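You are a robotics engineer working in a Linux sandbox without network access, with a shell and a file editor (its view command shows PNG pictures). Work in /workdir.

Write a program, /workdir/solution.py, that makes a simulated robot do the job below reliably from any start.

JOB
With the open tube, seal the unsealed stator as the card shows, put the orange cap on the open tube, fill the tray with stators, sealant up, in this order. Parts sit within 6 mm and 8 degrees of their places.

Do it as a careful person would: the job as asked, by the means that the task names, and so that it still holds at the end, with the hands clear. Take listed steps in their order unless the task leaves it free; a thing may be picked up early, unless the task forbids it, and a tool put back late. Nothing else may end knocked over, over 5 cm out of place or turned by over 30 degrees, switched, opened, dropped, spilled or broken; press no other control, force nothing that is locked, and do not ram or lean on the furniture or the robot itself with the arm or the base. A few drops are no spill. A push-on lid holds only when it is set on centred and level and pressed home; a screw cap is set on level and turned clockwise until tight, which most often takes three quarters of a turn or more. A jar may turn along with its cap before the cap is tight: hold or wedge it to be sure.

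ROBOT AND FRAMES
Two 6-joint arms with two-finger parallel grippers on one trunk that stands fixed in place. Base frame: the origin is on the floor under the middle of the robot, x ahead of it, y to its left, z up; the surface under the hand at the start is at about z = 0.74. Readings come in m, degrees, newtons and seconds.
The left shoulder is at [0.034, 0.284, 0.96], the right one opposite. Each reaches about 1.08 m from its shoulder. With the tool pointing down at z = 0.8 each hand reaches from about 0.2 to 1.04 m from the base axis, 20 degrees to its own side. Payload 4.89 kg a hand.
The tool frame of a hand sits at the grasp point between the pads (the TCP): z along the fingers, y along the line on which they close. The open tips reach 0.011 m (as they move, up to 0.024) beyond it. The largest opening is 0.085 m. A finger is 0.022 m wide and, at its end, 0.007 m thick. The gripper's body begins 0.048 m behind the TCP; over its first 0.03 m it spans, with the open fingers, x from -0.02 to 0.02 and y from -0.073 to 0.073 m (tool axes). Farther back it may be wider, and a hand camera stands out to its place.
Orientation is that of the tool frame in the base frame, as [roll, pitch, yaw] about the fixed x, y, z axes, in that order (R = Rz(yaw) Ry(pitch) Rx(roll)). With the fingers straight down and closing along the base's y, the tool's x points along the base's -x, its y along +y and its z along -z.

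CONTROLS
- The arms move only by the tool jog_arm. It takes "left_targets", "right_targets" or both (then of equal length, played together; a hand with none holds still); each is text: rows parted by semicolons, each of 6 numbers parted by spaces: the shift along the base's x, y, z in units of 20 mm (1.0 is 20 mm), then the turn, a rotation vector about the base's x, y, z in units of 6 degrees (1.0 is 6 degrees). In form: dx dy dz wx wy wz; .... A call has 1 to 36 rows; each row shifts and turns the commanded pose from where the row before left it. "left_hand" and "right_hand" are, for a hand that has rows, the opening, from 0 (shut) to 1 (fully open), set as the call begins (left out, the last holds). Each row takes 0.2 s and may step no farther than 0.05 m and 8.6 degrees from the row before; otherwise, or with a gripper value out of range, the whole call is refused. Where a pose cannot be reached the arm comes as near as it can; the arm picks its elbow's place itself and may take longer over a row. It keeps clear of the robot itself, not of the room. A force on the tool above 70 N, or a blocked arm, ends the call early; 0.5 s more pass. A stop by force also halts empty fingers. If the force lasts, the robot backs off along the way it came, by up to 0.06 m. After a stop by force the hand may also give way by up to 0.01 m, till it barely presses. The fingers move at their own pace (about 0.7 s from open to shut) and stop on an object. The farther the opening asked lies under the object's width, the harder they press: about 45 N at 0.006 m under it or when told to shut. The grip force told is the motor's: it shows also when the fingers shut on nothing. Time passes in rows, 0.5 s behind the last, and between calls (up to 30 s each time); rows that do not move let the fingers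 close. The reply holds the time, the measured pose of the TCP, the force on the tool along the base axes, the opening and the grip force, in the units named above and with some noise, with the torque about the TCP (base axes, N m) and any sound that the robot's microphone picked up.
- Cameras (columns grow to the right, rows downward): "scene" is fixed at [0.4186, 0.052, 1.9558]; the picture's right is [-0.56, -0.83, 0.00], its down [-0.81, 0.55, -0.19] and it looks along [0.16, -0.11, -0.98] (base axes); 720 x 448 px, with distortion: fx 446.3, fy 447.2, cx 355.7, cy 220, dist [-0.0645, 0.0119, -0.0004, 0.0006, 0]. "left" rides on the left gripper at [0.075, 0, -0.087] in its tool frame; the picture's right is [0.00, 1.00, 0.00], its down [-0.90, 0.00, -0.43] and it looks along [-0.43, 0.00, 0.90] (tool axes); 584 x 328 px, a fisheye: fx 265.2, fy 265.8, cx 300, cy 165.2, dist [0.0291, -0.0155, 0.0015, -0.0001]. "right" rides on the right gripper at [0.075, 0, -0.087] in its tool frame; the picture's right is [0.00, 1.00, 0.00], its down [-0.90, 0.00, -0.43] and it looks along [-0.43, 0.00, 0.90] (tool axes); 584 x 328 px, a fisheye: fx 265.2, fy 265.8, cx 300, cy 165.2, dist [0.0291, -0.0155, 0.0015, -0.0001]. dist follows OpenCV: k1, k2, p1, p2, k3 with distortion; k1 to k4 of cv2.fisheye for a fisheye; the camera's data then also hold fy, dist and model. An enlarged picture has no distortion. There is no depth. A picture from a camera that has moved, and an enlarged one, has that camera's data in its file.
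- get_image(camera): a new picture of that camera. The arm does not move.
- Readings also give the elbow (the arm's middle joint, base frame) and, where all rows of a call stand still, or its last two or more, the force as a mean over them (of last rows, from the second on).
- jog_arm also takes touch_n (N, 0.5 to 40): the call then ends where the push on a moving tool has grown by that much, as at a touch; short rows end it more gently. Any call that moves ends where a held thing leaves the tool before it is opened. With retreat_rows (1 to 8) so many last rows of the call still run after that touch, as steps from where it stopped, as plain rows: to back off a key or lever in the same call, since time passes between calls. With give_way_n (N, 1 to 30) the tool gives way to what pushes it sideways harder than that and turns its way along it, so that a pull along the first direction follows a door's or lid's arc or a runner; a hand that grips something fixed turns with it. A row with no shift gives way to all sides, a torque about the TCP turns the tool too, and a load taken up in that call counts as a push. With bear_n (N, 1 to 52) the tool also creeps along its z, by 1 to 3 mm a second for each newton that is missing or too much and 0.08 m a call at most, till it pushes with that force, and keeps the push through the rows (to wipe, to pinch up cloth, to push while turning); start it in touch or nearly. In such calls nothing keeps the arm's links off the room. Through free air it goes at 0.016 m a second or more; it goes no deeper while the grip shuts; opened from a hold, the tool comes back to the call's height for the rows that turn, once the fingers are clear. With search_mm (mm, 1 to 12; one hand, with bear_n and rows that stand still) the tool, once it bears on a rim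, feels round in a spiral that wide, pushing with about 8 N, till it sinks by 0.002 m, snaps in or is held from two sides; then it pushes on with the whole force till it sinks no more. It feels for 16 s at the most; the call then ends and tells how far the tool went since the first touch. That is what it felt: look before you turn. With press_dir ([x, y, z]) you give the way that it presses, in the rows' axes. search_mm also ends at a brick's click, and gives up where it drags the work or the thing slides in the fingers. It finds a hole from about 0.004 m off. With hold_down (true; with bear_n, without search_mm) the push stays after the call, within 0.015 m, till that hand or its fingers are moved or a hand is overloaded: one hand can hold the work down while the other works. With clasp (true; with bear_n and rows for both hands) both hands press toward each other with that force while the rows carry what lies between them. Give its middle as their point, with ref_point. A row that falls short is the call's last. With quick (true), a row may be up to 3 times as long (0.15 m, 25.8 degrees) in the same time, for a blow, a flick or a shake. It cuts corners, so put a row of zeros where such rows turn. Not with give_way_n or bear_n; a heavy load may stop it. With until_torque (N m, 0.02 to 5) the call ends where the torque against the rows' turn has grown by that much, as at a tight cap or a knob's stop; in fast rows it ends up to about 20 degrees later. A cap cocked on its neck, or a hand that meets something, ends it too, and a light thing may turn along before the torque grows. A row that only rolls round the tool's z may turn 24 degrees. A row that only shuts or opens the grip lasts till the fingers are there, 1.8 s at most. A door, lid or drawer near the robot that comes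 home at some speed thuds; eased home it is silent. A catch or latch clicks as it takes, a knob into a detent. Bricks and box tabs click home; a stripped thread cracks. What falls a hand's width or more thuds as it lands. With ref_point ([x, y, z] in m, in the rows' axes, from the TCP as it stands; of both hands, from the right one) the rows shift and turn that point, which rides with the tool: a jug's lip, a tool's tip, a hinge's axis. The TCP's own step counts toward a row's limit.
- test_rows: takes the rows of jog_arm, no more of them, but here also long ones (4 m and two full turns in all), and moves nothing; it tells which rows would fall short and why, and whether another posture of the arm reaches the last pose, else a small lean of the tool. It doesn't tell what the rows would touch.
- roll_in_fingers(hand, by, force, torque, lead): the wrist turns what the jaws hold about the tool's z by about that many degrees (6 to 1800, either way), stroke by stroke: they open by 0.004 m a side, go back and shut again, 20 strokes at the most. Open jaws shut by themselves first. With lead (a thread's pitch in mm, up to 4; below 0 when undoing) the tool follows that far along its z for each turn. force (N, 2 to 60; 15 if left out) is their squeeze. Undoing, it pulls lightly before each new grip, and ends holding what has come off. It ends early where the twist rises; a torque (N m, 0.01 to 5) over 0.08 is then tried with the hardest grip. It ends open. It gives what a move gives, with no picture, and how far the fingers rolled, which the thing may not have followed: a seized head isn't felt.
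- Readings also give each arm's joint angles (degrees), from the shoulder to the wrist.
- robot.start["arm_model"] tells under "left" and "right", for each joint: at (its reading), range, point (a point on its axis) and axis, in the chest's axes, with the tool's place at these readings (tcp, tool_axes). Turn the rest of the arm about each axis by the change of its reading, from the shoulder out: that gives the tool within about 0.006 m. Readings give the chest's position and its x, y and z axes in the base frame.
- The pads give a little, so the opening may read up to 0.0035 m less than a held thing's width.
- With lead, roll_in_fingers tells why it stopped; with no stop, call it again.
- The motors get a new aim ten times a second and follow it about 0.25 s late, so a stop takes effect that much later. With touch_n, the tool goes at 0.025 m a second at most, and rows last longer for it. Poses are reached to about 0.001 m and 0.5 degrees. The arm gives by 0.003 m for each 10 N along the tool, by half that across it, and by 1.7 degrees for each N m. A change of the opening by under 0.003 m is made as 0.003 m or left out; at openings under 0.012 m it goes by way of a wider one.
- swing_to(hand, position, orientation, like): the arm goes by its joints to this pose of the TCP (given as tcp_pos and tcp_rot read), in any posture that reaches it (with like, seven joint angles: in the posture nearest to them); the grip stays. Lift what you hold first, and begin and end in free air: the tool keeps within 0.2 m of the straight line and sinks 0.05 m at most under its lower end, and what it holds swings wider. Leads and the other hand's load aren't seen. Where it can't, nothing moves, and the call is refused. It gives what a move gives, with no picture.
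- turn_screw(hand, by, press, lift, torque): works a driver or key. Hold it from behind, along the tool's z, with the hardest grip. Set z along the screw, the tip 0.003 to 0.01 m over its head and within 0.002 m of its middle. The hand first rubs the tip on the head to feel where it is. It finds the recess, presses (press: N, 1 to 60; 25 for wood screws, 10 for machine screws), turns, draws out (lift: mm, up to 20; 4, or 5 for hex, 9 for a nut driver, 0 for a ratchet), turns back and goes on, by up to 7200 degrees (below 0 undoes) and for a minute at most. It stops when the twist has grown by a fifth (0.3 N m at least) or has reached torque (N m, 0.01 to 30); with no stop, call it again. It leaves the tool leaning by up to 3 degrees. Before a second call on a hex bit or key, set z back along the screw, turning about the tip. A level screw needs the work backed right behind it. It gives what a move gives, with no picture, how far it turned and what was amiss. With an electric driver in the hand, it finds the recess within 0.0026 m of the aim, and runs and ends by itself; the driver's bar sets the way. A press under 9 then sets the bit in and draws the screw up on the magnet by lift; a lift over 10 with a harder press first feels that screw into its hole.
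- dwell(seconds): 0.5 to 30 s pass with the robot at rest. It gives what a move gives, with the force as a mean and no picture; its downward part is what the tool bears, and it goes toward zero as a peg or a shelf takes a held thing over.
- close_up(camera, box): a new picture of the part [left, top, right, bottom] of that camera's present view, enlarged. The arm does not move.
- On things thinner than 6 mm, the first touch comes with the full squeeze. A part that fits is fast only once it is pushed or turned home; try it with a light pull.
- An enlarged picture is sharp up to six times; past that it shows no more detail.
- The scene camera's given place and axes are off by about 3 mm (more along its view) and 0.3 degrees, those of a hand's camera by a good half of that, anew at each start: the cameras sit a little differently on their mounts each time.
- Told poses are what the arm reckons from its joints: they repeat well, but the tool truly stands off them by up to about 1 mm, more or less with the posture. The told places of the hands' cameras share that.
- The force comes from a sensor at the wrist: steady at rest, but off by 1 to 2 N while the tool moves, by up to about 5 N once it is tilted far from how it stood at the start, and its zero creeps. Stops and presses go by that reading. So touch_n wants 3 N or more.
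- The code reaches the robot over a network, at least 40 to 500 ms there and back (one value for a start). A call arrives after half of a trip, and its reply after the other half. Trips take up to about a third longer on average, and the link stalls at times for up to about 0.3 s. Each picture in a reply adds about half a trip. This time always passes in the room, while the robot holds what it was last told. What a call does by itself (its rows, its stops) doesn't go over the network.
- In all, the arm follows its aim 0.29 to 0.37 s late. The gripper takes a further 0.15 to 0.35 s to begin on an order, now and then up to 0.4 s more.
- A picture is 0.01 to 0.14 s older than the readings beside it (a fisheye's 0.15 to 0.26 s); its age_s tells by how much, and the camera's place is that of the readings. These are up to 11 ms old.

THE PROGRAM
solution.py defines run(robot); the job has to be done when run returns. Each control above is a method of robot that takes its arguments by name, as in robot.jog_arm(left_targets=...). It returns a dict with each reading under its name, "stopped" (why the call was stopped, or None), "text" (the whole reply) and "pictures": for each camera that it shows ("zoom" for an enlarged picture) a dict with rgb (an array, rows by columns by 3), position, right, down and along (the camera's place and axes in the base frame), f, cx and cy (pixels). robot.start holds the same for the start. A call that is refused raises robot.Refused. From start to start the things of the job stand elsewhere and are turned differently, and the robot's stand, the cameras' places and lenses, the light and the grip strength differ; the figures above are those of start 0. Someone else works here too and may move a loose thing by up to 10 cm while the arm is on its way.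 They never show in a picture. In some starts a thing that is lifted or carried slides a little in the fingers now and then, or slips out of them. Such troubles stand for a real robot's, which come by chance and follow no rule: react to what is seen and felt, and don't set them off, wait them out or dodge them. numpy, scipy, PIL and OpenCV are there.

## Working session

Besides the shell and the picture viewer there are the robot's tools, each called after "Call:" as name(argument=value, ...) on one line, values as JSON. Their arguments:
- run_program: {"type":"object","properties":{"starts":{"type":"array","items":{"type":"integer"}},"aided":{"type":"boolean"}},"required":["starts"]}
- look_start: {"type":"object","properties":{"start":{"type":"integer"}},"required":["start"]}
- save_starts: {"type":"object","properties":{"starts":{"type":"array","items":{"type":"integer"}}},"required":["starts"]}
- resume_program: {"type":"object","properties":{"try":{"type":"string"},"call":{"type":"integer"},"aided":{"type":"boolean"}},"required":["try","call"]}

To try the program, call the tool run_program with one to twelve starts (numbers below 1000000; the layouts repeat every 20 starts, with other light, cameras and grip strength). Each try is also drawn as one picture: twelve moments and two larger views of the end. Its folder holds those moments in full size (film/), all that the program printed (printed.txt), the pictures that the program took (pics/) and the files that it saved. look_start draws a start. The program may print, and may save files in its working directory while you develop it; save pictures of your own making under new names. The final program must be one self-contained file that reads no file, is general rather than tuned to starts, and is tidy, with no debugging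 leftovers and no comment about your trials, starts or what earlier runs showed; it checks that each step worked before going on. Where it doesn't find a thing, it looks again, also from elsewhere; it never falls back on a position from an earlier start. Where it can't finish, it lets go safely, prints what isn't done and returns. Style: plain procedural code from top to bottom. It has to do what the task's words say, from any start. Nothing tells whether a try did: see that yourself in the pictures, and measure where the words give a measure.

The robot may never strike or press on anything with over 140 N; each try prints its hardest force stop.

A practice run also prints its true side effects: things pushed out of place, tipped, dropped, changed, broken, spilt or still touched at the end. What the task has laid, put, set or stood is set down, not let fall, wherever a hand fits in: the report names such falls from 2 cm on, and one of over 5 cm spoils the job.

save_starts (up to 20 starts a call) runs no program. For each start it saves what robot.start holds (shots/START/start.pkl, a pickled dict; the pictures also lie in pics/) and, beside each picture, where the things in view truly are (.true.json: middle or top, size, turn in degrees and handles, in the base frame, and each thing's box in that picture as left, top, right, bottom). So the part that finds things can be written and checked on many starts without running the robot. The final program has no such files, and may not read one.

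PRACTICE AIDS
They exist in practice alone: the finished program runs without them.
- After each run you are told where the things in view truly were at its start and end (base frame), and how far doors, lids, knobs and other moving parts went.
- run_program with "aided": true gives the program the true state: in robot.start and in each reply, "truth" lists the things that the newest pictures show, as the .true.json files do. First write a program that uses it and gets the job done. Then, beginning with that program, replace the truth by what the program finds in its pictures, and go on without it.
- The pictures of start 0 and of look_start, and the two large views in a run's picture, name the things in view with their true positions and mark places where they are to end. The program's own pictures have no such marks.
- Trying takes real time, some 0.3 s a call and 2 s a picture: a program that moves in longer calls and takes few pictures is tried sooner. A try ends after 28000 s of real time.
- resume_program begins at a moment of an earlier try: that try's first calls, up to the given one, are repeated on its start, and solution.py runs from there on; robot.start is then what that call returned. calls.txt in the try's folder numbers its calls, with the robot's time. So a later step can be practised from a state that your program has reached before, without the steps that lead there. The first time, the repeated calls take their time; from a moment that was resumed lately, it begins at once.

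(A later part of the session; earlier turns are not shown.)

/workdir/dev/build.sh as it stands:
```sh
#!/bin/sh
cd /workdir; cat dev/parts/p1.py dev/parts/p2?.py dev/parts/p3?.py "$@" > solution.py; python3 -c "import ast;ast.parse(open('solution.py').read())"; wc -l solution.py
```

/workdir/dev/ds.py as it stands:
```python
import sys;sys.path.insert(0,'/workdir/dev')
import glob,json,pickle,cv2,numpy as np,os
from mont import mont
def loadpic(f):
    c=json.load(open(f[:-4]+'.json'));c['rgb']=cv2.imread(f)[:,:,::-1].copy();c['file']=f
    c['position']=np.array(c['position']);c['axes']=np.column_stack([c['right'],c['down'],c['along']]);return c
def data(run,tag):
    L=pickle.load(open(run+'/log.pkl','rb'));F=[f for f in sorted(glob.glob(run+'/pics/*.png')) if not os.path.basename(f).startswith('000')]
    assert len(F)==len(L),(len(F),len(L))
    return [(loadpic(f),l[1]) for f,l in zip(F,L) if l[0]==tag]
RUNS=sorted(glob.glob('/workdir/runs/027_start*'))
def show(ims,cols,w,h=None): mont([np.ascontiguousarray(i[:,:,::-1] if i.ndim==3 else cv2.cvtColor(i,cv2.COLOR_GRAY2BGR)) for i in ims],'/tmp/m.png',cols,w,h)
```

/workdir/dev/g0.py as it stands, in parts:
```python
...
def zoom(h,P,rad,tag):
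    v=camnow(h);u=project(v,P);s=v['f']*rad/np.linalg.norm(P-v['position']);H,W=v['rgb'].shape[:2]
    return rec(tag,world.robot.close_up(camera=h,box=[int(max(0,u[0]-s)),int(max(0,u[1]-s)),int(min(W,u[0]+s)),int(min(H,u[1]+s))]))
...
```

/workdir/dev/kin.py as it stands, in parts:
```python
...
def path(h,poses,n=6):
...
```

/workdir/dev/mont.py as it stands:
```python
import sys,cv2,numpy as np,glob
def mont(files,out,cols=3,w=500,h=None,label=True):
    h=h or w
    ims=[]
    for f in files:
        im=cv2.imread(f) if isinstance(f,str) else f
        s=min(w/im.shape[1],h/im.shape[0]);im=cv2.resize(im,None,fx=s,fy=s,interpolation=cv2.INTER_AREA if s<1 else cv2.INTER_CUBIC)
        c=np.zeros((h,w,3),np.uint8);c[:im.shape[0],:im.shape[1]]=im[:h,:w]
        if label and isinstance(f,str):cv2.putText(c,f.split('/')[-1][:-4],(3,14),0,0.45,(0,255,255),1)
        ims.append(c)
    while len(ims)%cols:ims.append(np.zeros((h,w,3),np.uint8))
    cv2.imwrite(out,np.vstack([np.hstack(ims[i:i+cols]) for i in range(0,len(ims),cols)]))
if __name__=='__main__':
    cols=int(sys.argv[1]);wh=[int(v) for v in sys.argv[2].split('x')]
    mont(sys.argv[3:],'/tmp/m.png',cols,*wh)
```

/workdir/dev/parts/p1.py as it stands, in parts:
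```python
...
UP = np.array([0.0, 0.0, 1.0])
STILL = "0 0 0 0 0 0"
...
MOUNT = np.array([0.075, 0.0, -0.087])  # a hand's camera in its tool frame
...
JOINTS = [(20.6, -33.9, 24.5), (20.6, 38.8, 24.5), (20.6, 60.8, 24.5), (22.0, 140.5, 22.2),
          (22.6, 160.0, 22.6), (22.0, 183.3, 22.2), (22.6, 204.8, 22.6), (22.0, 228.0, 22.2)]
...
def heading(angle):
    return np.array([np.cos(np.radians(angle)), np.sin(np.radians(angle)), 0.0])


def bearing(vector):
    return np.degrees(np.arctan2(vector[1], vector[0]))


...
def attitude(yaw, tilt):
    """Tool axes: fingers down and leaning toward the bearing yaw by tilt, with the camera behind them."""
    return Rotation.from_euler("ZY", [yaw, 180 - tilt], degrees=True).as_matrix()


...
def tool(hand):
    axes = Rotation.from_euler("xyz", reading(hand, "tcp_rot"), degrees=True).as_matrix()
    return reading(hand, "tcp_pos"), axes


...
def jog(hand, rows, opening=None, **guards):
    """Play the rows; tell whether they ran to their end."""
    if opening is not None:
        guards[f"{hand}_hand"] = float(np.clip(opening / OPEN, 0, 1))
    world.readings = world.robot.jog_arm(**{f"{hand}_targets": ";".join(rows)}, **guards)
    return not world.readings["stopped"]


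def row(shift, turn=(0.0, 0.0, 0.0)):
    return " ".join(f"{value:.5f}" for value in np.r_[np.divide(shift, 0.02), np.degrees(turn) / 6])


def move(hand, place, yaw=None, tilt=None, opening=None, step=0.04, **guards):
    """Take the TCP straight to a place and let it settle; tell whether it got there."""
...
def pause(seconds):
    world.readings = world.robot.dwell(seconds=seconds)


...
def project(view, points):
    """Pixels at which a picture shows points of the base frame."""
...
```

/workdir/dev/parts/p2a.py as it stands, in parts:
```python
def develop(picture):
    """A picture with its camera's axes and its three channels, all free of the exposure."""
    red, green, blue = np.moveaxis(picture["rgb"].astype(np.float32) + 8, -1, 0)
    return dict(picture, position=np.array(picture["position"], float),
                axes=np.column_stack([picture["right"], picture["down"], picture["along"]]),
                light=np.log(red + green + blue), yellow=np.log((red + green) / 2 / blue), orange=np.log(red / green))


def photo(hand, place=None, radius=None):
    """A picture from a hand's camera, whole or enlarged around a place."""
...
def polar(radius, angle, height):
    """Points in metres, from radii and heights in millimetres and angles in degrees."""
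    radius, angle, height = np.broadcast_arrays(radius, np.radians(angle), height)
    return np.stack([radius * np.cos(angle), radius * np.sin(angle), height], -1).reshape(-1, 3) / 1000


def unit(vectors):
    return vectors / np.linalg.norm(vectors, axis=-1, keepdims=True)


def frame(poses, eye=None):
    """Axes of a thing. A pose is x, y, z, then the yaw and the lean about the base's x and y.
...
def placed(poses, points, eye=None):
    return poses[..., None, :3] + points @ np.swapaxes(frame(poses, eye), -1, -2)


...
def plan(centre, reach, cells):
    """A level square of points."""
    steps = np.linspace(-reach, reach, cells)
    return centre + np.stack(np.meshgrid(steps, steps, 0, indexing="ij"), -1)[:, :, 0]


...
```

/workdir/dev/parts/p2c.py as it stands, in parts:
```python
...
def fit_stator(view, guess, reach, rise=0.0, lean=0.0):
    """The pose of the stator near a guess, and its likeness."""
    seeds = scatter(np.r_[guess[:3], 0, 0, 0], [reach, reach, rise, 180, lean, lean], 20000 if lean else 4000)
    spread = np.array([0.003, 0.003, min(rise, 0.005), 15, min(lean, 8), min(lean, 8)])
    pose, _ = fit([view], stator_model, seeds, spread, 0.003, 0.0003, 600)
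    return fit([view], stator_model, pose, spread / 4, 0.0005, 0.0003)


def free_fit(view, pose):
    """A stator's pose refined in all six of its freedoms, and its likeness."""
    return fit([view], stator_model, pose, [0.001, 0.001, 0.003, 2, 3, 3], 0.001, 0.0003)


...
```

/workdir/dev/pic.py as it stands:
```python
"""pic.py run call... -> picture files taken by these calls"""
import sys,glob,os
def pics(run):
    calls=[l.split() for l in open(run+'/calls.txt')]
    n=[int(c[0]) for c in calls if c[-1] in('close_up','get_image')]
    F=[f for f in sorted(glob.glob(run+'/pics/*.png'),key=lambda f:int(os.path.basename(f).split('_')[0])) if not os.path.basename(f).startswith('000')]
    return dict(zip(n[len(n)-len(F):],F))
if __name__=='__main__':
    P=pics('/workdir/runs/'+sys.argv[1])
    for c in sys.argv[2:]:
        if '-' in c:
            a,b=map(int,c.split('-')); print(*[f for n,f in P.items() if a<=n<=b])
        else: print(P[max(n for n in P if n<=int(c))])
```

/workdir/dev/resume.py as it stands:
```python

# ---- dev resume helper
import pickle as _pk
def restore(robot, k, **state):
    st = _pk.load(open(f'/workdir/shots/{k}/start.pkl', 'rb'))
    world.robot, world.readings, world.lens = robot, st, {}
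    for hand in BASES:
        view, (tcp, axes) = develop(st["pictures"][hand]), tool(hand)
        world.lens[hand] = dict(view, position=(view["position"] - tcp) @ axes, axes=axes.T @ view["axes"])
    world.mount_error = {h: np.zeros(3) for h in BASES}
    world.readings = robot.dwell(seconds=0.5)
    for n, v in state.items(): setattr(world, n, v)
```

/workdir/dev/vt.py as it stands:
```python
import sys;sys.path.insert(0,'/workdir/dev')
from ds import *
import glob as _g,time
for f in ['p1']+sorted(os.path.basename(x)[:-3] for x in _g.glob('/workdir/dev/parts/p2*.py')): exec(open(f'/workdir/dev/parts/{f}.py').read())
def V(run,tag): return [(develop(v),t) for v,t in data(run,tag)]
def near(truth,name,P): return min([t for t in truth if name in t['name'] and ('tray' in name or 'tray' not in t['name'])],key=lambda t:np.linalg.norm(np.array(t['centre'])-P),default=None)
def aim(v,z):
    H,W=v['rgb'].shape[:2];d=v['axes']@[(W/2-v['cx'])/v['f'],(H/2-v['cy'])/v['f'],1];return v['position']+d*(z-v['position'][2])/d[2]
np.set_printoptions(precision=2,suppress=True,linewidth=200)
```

View /tmp/m.png

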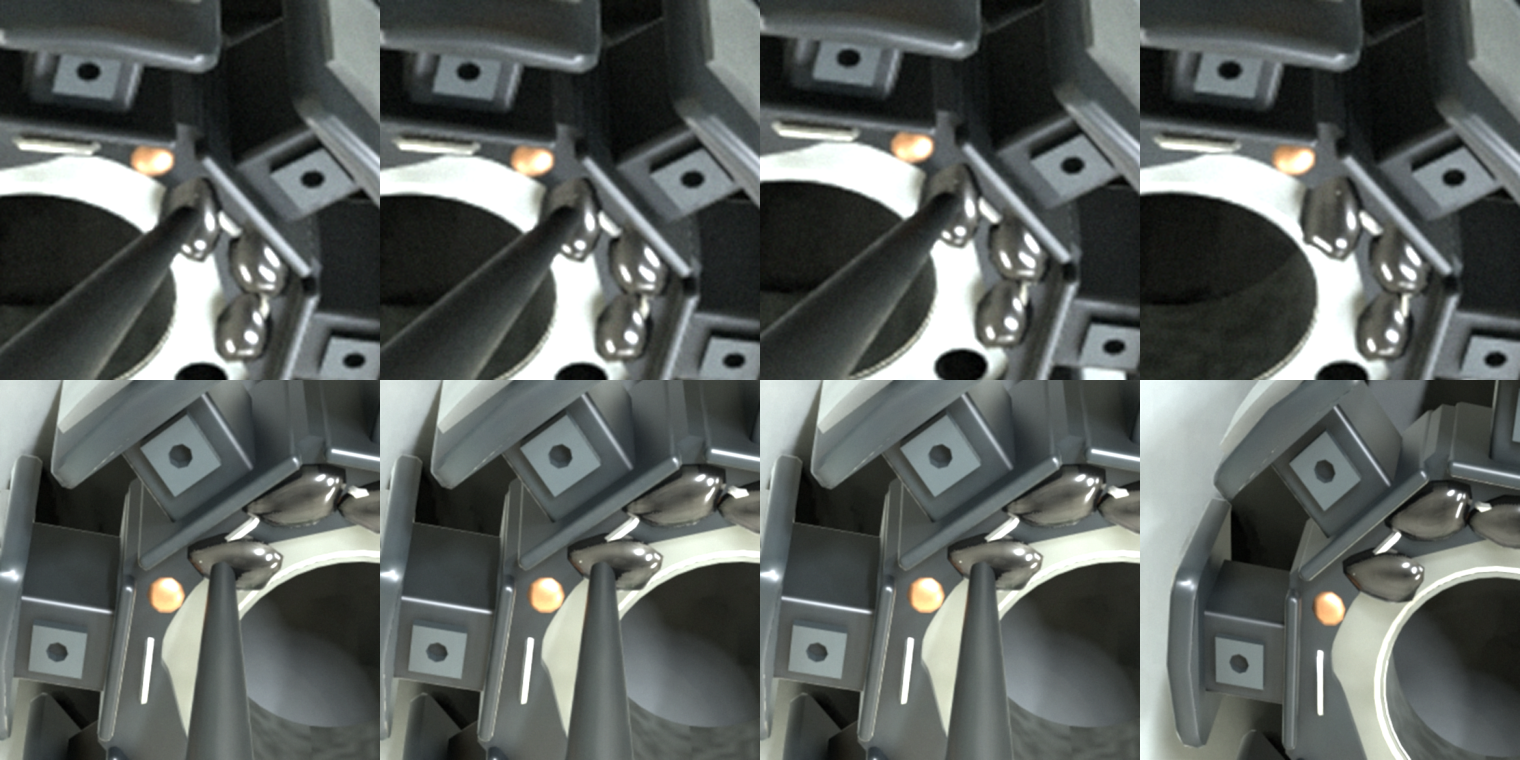

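```bash
cd /workdir; for k in 1 2 3; do grep -A2 "< seal_joints" runs/030_start$k/log.txt | cut -c1-100; done; cat > /tmp/x.py <<'E'
def run(robot):
    import os
    t=robot.start['clock'];k={376:1,366:2,365:2,436:3}[int(t)]
    restore(robot,k)
    c=np.array({1:[.505,-.228,.761],2:[.449,-.102,.761],3:[.487,-.155,.761]}[k])
    for yaw in (60,):
        move('right',c+0.17*UP-attitude(yaw,-25)@MOUNT,yaw,-25);photo('right',c,0.045)
E
dev/build.sh dev/resume.py /tmp/x.py
```

```text
 370.1 #219  < seal_joints None
 371.9 #220  move l [ 0.4857 -0.064   0.87  ] [ 86. -39.] err [0.1 0.3 0.4] F[0.5 1.6 0.4] w0.0453 g
 376.4 #221  move l [0.42 0.5  1.08] [-0. -0.] err [ 0.7 -0.4 -0.2] F[-0.3 -0.3 -0.2] w0.0851 g0.0
 359.7 #225  < seal_joints None
 361.5 #226  move l [0.454  0.0994 0.87  ] [ 98. -39.] err [-0.8 -0.4  0. ] F[-2.3  0.2 -0.2] w0.045
 365.8 #227  move l [0.42 0.5  1.08] [-0. -0.] err [ 0.   1.1 -0.4] F[-0.1 -0.4  0. ] w0.0853 g0.0
 429.9 #254  < seal_joints None
 431.8 #255  move l [0.4959 0.0512 0.87  ] [ 99. -40.] err [0.3 0.8 0.3] F[-0.4 -1.2 -0.3] w0.0456 g
 436.2 #256  move l [0.42 0.5  1.08] [0. 0.] err [-0.9 -0.4 -0.7] F[ 0.2 -0.4 -0.2] w0.0853 g0.2
1036 solution.py
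```

Call:
resume_program(try="030_start1", call=221)

```text
start 1: the program ran to its end; ended at 382 s after 3 calls; force stops 0; side effects: none; picture: runs/037_start1/film.png
truly, at the start (base frame, m): open tube middle [0.486, -0.065, 0.75], turned -94.0 degrees; unsealed stator middle [0.505, -0.228, 0.753], turned 15.0 degrees; taped stator middle [0.537, 0.23, 0.753], turned 122.0 degrees; taped stator middle [0.676, 0.222, 0.753], turned -34.0 degrees; taped stator middle [0.852, 0.21, 0.753], turned -102.0 degrees; taped stator middle [0.517, 0.378, 0.753], turned 166.0 degrees; taped stator middle [0.692, 0.348, 0.753], turned -158.0 degrees; taped stator middle [0.889, 0.348, 0.753], turned -132.0 degrees; taped stator middle [0.501, -0.477, 0.753], turned 72.0 degrees; taped stator middle [0.645, -0.477, 0.753], turned 13.0 degrees; taped stator middle [0.94, -0.445, 0.753], turned 48.0 degrees; taped stator middle [0.547, -0.606, 0.753], turned 45.0 degrees; taped stator middle [0.76, -0.589, 0.753], turned 72.0 degrees; orange cap middle [0.442, -0.369, 0.76], turned -98.0 degrees; batch stator tray middle [0.76, -0.13, 0.758], turned 0.0 degrees
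truly, at the end (base frame, m): open tube middle [0.486, -0.065, 0.75], turned -93.0 degrees; unsealed stator middle [0.505, -0.228, 0.753], turned 15.0 degrees; taped stator middle [0.537, 0.23, 0.753], turned 122.0 degrees; taped stator middle [0.676, 0.222, 0.753], turned -34.0 degrees; taped stator middle [0.852, 0.21, 0.753], turned -102.0 degrees; taped stator middle [0.517, 0.378, 0.753], turned 166.0 degrees; taped stator middle [0.692, 0.348, 0.753], turned -158.0 degrees; taped stator middle [0.889, 0.348, 0.753], turned -132.0 degrees; taped stator middle [0.501, -0.477, 0.753], turned 72.0 degrees; taped stator middle [0.645, -0.477, 0.753], turned 13.0 degrees; taped stator middle [0.94, -0.445, 0.753], turned 48.0 degrees; taped stator middle [0.547, -0.606, 0.753], turned 45.0 degrees; taped stator middle [0.76, -0.589, 0.753], turned 72.0 degrees; orange cap middle [0.442, -0.369, 0.76], turned -98.0 degrees; batch stator tray middle [0.76, -0.13, 0.758], turned 0.0 degrees; yellow plug middle [0.485, 0.53, 0.746], turned 90.0 degrees
```

Call:
resume_program(try="030_start2", call=227)

```text
start 2: the program ran to its end; ended at 371 s after 3 calls; force stops 0; side effects: none; picture: runs/038_start2/film.png
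truly, at the start (base frame, m): open tube middle [0.455, 0.099, 0.75], turned -82.0 degrees; unsealed stator middle [0.449, -0.102, 0.753], turned 65.0 degrees; taped stator middle [0.491, 0.265, 0.753], turned 5.0 degrees; taped stator middle [0.603, 0.311, 0.753], turned -101.0 degrees; taped stator middle [0.744, 0.267, 0.753], turned -111.0 degrees; taped stator middle [0.456, 0.432, 0.753], turned 130.0 degrees; taped stator middle [0.672, 0.47, 0.753], turned -30.0 degrees; taped stator middle [0.93, 0.38, 0.753], turned 22.0 degrees; taped stator middle [0.449, -0.309, 0.753], turned -85.0 degrees; taped stator middle [0.607, -0.37, 0.753], turned 26.0 degrees; taped stator middle [0.816, -0.365, 0.753], turned -165.0 degrees; taped stator middle [0.486, -0.439, 0.753], turned 22.0 degrees; taped stator middle [0.624, -0.548, 0.753], turned -73.0 degrees; orange cap middle [0.476, -0.208, 0.76], turned -86.0 degrees; batch stator tray middle [0.71, -0.03, 0.758], turned 0.0 degrees
truly, at the end (base frame, m): open tube middle [0.454, 0.098, 0.75], turned -82.0 degrees; unsealed stator middle [0.449, -0.102, 0.753], turned 65.0 degrees; taped stator middle [0.491, 0.265, 0.753], turned 5.0 degrees; taped stator middle [0.603, 0.311, 0.753], turned -101.0 degrees; taped stator middle [0.744, 0.267, 0.753], turned -111.0 degrees; taped stator middle [0.456, 0.432, 0.753], turned 130.0 degrees; taped stator middle [0.672, 0.47, 0.753], turned -30.0 degrees; taped stator middle [0.93, 0.38, 0.753], turned 22.0 degrees; taped stator middle [0.449, -0.309, 0.753], turned -85.0 degrees; taped stator middle [0.607, -0.37, 0.753], turned 26.0 degrees; taped stator middle [0.816, -0.365, 0.753], turned -165.0 degrees; taped stator middle [0.486, -0.439, 0.753], turned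 22.0 degrees; taped stator middle [0.624, -0.548, 0.753], turned -73.0 degrees; orange cap middle [0.476, -0.208, 0.76], turned -86.0 degrees; batch stator tray middle [0.71, -0.03, 0.758], turned 0.0 degrees; yellow plug middle [0.435, 0.63, 0.746], turned 90.0 degrees
```

Call:
resume_program(try="030_start3", call=256)

```text
start 3: the program ran to its end; ended at 441 s after 3 calls; force stops 0; side effects: none; picture: runs/039_start3/film.png
truly, at the start (base frame, m): open tube middle [0.496, 0.051, 0.75], turned -80.0 degrees; unsealed stator middle [0.487, -0.155, 0.753], turned -94.0 degrees; taped stator middle [0.517, 0.279, 0.753], turned 64.0 degrees; taped stator middle [0.644, 0.216, 0.753], turned -84.0 degrees; taped stator middle [0.906, 0.233, 0.753], turned 61.0 degrees; taped stator middle [0.615, 0.486, 0.753], turned -20.0 degrees; taped stator middle [0.662, 0.336, 0.753], turned -40.0 degrees; taped stator middle [0.855, 0.406, 0.753], turned 88.0 degrees; taped stator middle [0.625, -0.418, 0.753], turned 130.0 degrees; taped stator middle [0.811, -0.385, 0.753], turned 104.0 degrees; taped stator middle [0.838, -0.536, 0.753], turned -93.0 degrees; taped stator middle [0.495, -0.599, 0.753], turned -95.0 degrees; taped stator middle [0.668, -0.544, 0.753], turned -112.0 degrees; orange cap middle [0.525, -0.256, 0.76], turned -84.0 degrees; batch stator tray middle [0.76, -0.08, 0.758], turned 0.0 degrees
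truly, at the end (base frame, m): open tube middle [0.496, 0.049, 0.75], turned -81.0 degrees; unsealed stator middle [0.487, -0.155, 0.753], turned -94.0 degrees; taped stator middle [0.517, 0.279, 0.753], turned 64.0 degrees; taped stator middle [0.644, 0.216, 0.753], turned -84.0 degrees; taped stator middle [0.906, 0.233, 0.753], turned 61.0 degrees; taped stator middle [0.615, 0.486, 0.753], turned -20.0 degrees; taped stator middle [0.662, 0.336, 0.753], turned -40.0 degrees; taped stator middle [0.855, 0.406, 0.753], turned 88.0 degrees; taped stator middle [0.625, -0.418, 0.753], turned 130.0 degrees; taped stator middle [0.811, -0.385, 0.753], turned 104.0 degrees; taped stator middle [0.838, -0.536, 0.753], turned -93.0 degrees; taped stator middle [0.495, -0.599, 0.753], turned -95.0 degrees; taped stator middle [0.668, -0.544, 0.753], turned -112.0 degrees; orange cap middle [0.525, -0.256, 0.76], turned -84.0 degrees; batch stator tray middle [0.76, -0.08, 0.758], turned 0.0 degrees; yellow plug middle [0.485, 0.58, 0.746], turned 90.0 degrees
```

```bash
cd /workdir; cat > dev/rect.py <<'E'
exec(open('/workdir/dev/vt.py').read())
from pic import pics
def rect(v,pose,R=0.032,z=0.0225,n=500,gain=1.7,mark=True):
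    g=plan(np.array([0,0,z]),R,n).transpose(1,0,2)[::-1]
    u=project(v,placed(pose,g.reshape(-1,3))).reshape(n,n,2).astype('f4')
    im=cv2.convertScaleAbs(cv2.remap(v['rgb'],u,None,cv2.INTER_CUBIC),alpha=gain)
    if mark:
        for j in JOINTS:
            p=polar(*j)[0]/R*n/2;cv2.drawMarker(im,(int(n/2+p[0]),int(n/2-p[1])),(255,0,0),0,8)
    return im
E
python3 - <<'E'
exec(open('/workdir/dev/rect.py').read())
ims=[]
for r,c in(('037_start1',[.505,-.228,.74]),('038_start2',[.449,-.102,.74]),('039_start3',[.487,-.155,.74])):
    v=develop(loadpic(sorted(glob.glob(f'/workdir/runs/{r}/pics/*zoom.png'))[-1]))
    p,s=free_fit(v,fit_stator(v,np.array(c),.005)[0]);print(s);ims.append(rect(v,p))
v=develop(loadpic(pics('/workdir/runs/030_start1')[11]));p,s=free_fit(v,fit_stator(v,np.array([.505,-.228,.74]),.005)[0]);ims.append(rect(v,p))
v=develop(loadpic(pics('/workdir/runs/030_start2')[243]));p,s=free_fit(v,fit_stator(v,np.array([.4495,-.3085,.74]),.005)[0]);ims.append(rect(v,p))
show(ims,3,500)
E
```

```text
0.45275474
0.5731692
0.4612451
```

View /tmp/m.png

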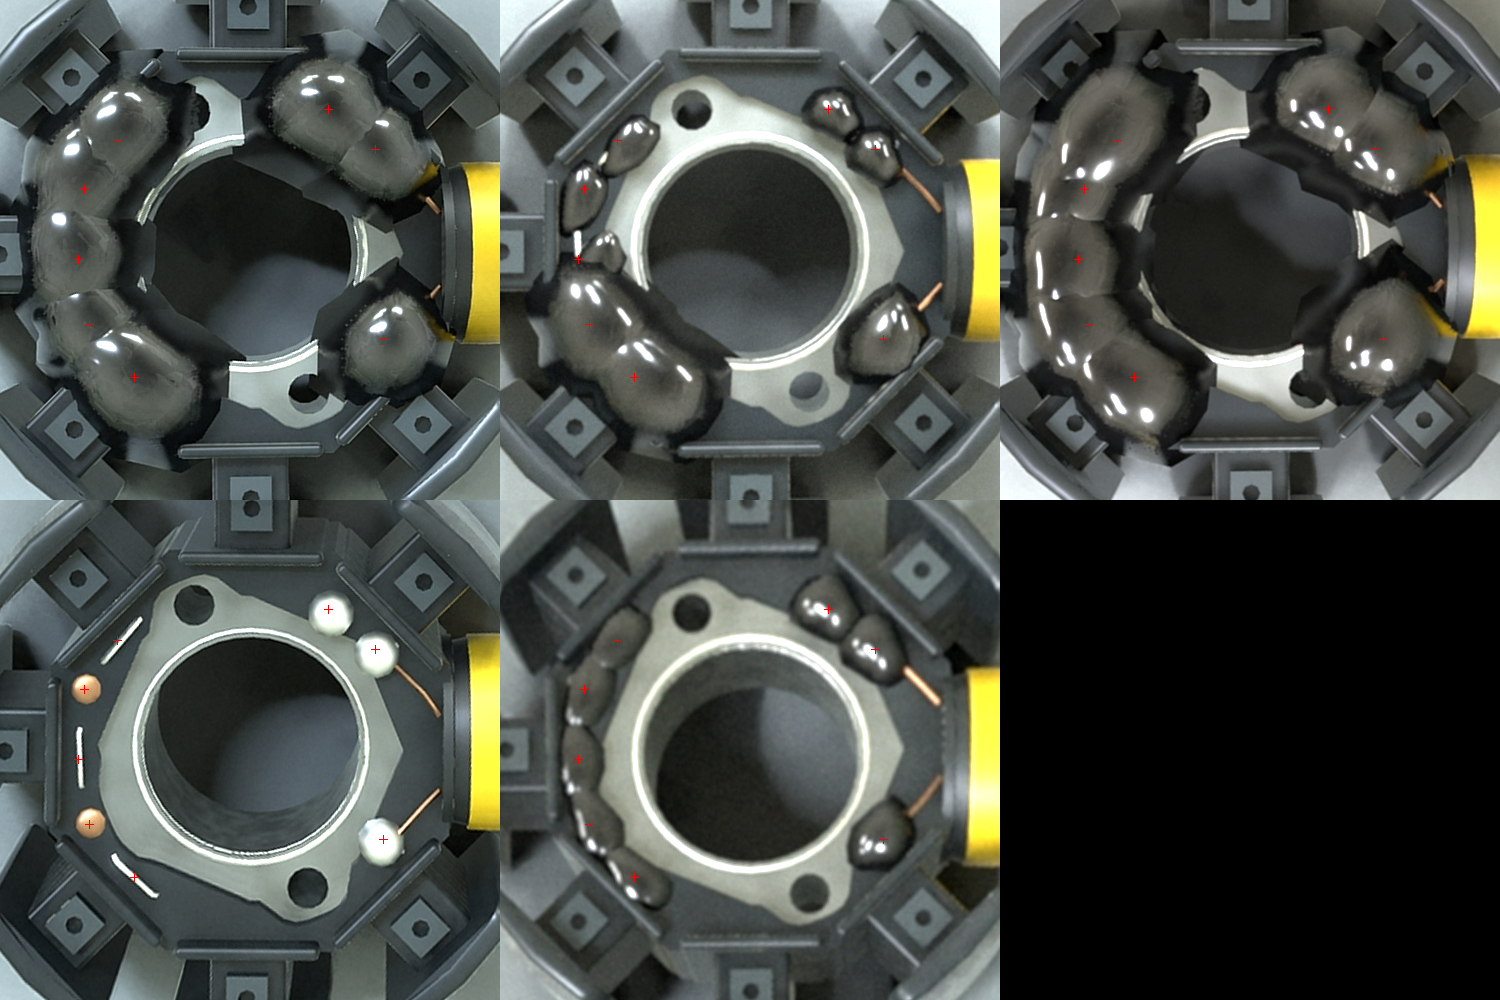

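```bash
cd /workdir; python3 - <<'E'
import sys;sys.path.insert(0,'/workdir/dev')
from mont import mont;import cv2,glob
F=sorted(glob.glob('/workdir/runs/035_start2/pics/*zoom.png'))[-24:]
G=sorted(glob.glob('/workdir/runs/036_start2/pics/*zoom.png'))[-12:]
def g(f,x,y,h=73):
    im=cv2.convertScaleAbs(cv2.imread(f),alpha=2);im=cv2.resize(im[y-h:y+h,x-h:x+h],None,fx=380/2/h,fy=380/2/h,interpolation=cv2.INTER_CUBIC)
    for k in range(0,2*h,20):
        p=int((k+.5)*380/2/h);cv2.line(im,(p,0),(p,8),(0,255,255));cv2.putText(im,str(x-h+k),(p,20),0,.35,(0,255,255));cv2.line(im,(0,p),(8,p),(0,255,255));cv2.putText(im,str(y-h+k),(8,p+4),0,.35,(0,255,255))
    return im
print(F[:2],G[:2])
mont([g(F[0],290,300),g(F[1],310,300,100),g(G[0],290,280),g(G[1],310,300,100)],'/tmp/m.png',4,380)
E
```

```text
['/workdir/runs/035_start2/pics/210_zoom.png', '/workdir/runs/035_start2/pics/211_zoom.png'] ['/workdir/runs/036_start2/pics/211_zoom.png', '/workdir/runs/036_start2/pics/212_zoom.png']
```

View /tmp/m.png

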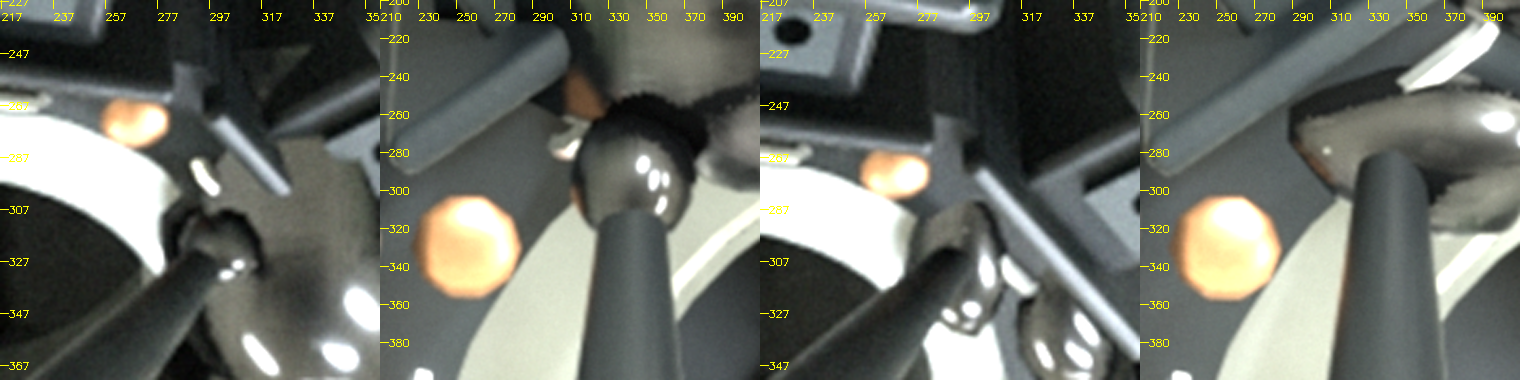

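```bash
cd /workdir; python3 - <<'E'
exec(open('/workdir/dev/rect.py').read())
R,L=[develop(loadpic(f'/workdir/runs/035_start2/pics/{n}_zoom.png')) for n in (210,211)]
R['position']+=attitude(120,20)@[.0009,-.0006,-.0011];L['position']+=attitude(30,24)@[-.001,-.0019,-.0012]
def tri(us):
    A=0;b=0
    for v,u in zip((R,L),us):
        d=unit(v['axes']@[(u[0]-v['cx'])/v['f'],(u[1]-v['cy'])/v['f'],1]);M=np.eye(3)-np.outer(d,d);A=A+M;b=b+M@v['position']
    p=np.linalg.solve(A,b);return p,[project(v,p)-u for v,u in zip((R,L),us)]
riv,e=tri([(268.5,273.5),(256.5,329)]);print(riv*1000,e)
bead_,e=tri([(301,323.5),(344,292)]);print(bead_*1000,e)
Rz=frame(np.array([0,0,0,65,0,0.]))
rel=(bead_-riv)@Rz*1000+polar(22.6,204.8,21.5)[0]*1000;print('bead in stator',rel,np.hypot(*rel[:2]),bearing(rel)%360, 'wanted',polar(22,183.3,22.2+4.7)*1000)
# nozzle fits
g=np.r_[bead_,heading(30)*.56+.83*UP]
E
sed -n '/#170 /,/#175 /p' runs/030_start2/log.txt | cut -c1-150 | grep -E "move|fit"
```

```text
[ 449.53 -123.86  760.5 ] [array([ 1.88, -1.26]), array([2.45, 4.94])]
[ 442.44 -121.22  764.9 ] [array([ 2.25, -1.57]), array([3.01, 6.21])]
bead in stator [-21.12  -1.94  25.9 ] 21.206056458082866 185.2495227448916 wanted [[-21.96  -1.27  26.9 ]]
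 273.1 #170    move l [0.4983 0.0291 0.8628] [30. 24.] err [ 0.8 -0.1 -0.5] F[-0.2 -0.2 -0.3] w0.0284 g7.7
 273.1 #172     fit nozzle_model ([0.4675 0.0122 0.7803 0.4999 0.2595 0.8263],0.5895)
 275.7 #173    move l [ 0.4721 -0.1061  0.8564] [30. 24.] err [-1.2 -0.5 -0.2] F[0.  0.2 0.3] w0.0284 g7.7
 275.7 #174    fit stator_model ([ 0.4515 -0.1026  0.74   64.7779  0.      0.    ],0.324)
 278.0 #175    move l [ 0.4721 -0.1061  0.8444] [30. 24.] err [0.6 0.5 0.1] F[-0.2 -1.3  0.1] w0.0284 g7.5
```

```bash
cd /workdir; cat > /tmp/x.py <<'E'
def run(robot):
    restore(robot,2)
    p0,R0=tool('left');c=p0.copy()
    def rep(tag):
        p,R=tool('left');w=np.degrees(Rotation.from_matrix(R@R0.T).as_rotvec())
        return '%s[%.1f %.1f %.1f|%.1f %.1f %.1f]'%(tag,*((p-c)*1000),*w)
    def j(d,n=1,still=2):
        nonlocal c
        c=c+d; jog('left',[row(np.array(d)/n)]*n+[STILL]*still); return rep('')
    def dw(): pause(1); return rep('d')
    print('still',*[j(np.zeros(3)) for _ in range(4)],dw())
    print('up .5',*[j(0.0005*UP) for _ in range(8)],dw())
    print('dn .5',*[j(-0.0005*UP) for _ in range(8)],dw())
    print('x .5',*[j(np.array([.0005,0,0])) for _ in range(6)],dw())
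    print('x -.5',*[j(np.array([-.0005,0,0])) for _ in range(6)],dw())
    print('y .5',*[j(np.array([0,.0005,0])) for _ in range(6)],dw())
    print('y -.5',*[j(np.array([0,-.0005,0])) for _ in range(6)],dw())
    print('z12',*[j(s*0.012*UP,3) for s in (1,-1)*4],dw())
    print('z4 slow',*[j(s*0.004*UP,20) for s in (1,-1)*3],dw())
E
dev/build.sh dev/resume.py /tmp/x.py
```

```text
1048 solution.py
```

Call:
resume_program(try="030_start2", call=174)

```text
start 2: the program ran to its end; ended at 397 s after 68 calls; force stops 0; side effects: batch tube is still touched; picture: runs/040_start2/film.png
truly, at the start (base frame, m): open tube middle [0.455, 0.099, 0.75], turned -82.0 degrees; unsealed stator middle [0.449, -0.102, 0.753], turned 65.0 degrees; taped stator middle [0.491, 0.265, 0.753], turned 5.0 degrees; taped stator middle [0.603, 0.311, 0.753], turned -101.0 degrees; taped stator middle [0.744, 0.267, 0.753], turned -111.0 degrees; taped stator middle [0.456, 0.432, 0.753], turned 130.0 degrees; taped stator middle [0.672, 0.47, 0.753], turned -30.0 degrees; taped stator middle [0.93, 0.38, 0.753], turned 22.0 degrees; taped stator middle [0.449, -0.309, 0.753], turned -85.0 degrees; taped stator middle [0.607, -0.37, 0.753], turned 26.0 degrees; taped stator middle [0.816, -0.365, 0.753], turned -165.0 degrees; taped stator middle [0.486, -0.439, 0.753], turned 22.0 degrees; taped stator middle [0.624, -0.548, 0.753], turned -73.0 degrees; orange cap middle [0.476, -0.208, 0.76], turned -86.0 degrees; batch stator tray middle [0.71, -0.03, 0.758], turned 0.0 degrees
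truly, at the end (base frame, m): open tube middle [0.483, -0.1, 0.845], turned 30.0 degrees; unsealed stator middle [0.449, -0.102, 0.753], turned 65.0 degrees; taped stator middle [0.491, 0.265, 0.753], turned 5.0 degrees; taped stator middle [0.603, 0.311, 0.753], turned -101.0 degrees; taped stator middle [0.744, 0.267, 0.753], turned -111.0 degrees; taped stator middle [0.456, 0.432, 0.753], turned 130.0 degrees; taped stator middle [0.672, 0.47, 0.753], turned -30.0 degrees; taped stator middle [0.93, 0.38, 0.753], turned 22.0 degrees; taped stator middle [0.449, -0.309, 0.753], turned -85.0 degrees; taped stator middle [0.607, -0.37, 0.753], turned 26.0 degrees; taped stator middle [0.816, -0.365, 0.753], turned -165.0 degrees; taped stator middle [0.486, -0.439, 0.753], turned 22.0 degrees; taped stator middle [0.624, -0.548, 0.753], turned -73.0 degrees; orange cap middle [0.476, -0.208, 0.76], turned -86.0 degrees; batch stator tray middle [0.71, -0.03, 0.758], turned 0.0 degrees
still [0.0 0.0 0.1|0.0 0.0 0.0] [0.0 0.0 0.1|0.0 0.0 0.0] [0.0 0.0 0.0|0.0 0.0 0.0] [0.0 0.0 0.0|0.0 0.0 0.0] d[0.0 0.0 0.1|0.0 0.0 0.0]
up .5 [0.6 0.4 0.0|0.0 0.0 0.0] [0.4 0.6 0.4|0.0 0.0 0.0] [0.4 0.5 -0.1|0.0 0.0 0.0] [0.6 0.5 0.3|0.0 0.0 0.0] [0.6 0.5 -0.3|0.0 0.0 0.0] [0.4 0.3 0.2|0.0 0.0 0.0] [0.4 0.3 -0.4|0.0 0.0 0.0] [0.5 0.5 -0.2|0.0 0.0 0.0] d[0.5 0.5 -0.2|0.0 0.0 0.0]
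dn .5 [0.5 0.6 0.3|0.0 0.0 0.0] [0.5 0.4 -0.1|0.0 0.0 0.0] [0.5 0.4 0.5|0.0 0.0 0.0] [0.4 0.4 -0.3|0.0 0.0 0.0] [0.4 0.4 0.2|0.0 0.0 0.0] [0.4 0.5 -0.3|0.0 0.0 0.0] [0.4 0.5 0.2|0.0 0.0 0.0] [0.4 0.5 0.7|0.0 0.0 0.0] d[0.4 0.5 0.7|0.0 0.0 0.0]
x .5 [-0.1 0.5 0.7|0.0 0.0 0.0] [0.3 1.1 0.4|0.0 0.0 0.0] [0.2 0.3 0.1|0.0 0.0 0.0] [-0.3 0.4 0.2|0.0 0.0 0.0] [0.2 1.1 0.1|0.0 0.0 0.0] [0.1 -0.1 -0.1|0.0 0.0 0.0] d[0.1 -0.1 -0.1|0.0 0.0 0.0]
x -.5 [0.6 -0.1 -0.1|0.0 0.0 0.0] [0.8 0.9 -0.4|0.0 0.0 0.0] [0.5 0.7 -0.3|0.0 0.0 0.0] [1.0 0.7 -0.3|0.0 0.0 0.0] [0.1 0.6 -0.5|0.0 0.0 0.0] [0.6 0.7 -0.5|0.0 0.0 0.0] d[0.6 0.7 -0.5|0.0 0.0 0.0]
y .5 [0.6 0.1 -0.5|0.0 0.0 0.0] [0.0 0.3 0.3|0.0 0.0 0.0] [0.0 -0.3 0.2|0.0 0.0 0.0] [0.4 0.8 0.1|0.0 0.0 0.0] [0.4 0.3 0.0|0.0 0.0 0.0] [0.0 0.5 0.0|0.0 0.0 0.0] d[0.0 0.5 -0.1|0.0 0.0 0.0]
y -.5 [0.6 0.3 -0.3|0.0 0.0 0.0] [0.6 0.8 -0.2|0.0 0.0 0.0] [0.6 1.3 -0.2|0.0 0.0 0.0] [0.0 0.6 -0.3|0.0 0.0 0.0] [0.0 1.1 -0.2|0.0 0.0 0.0] [0.6 0.5 0.6|0.0 0.0 0.0] d[0.6 0.5 0.6|0.0 0.0 0.0]
z12 [0.5 0.7 -0.1|0.0 0.0 0.0] [0.7 0.5 -0.1|0.0 0.0 0.0] [0.6 0.5 -0.1|0.0 0.0 0.0] [0.7 0.7 -0.3|0.0 0.0 0.0] [0.7 0.7 0.3|0.0 0.0 0.0] [0.6 0.5 -0.2|0.0 0.0 0.0] [0.8 0.9 -0.2|0.0 0.0 0.0] [0.8 0.7 0.3|0.0 0.0 0.0] d[0.8 0.7 0.4|0.0 0.0 0.0]
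z4 slow [0.0 0.3 -0.2|0.0 0.0 0.0] [0.1 0.2 0.5|0.0 0.0 0.0] [0.1 0.2 0.2|0.0 0.0 0.0] [0.1 0.3 0.6|0.0 0.0 0.0] [-0.1 0.1 0.4|0.0 0.0 0.0] [0.2 0.2 -0.3|0.0 0.0 0.0] d[0.2 0.2 -0.3|0.0 0.0 0.0]
```

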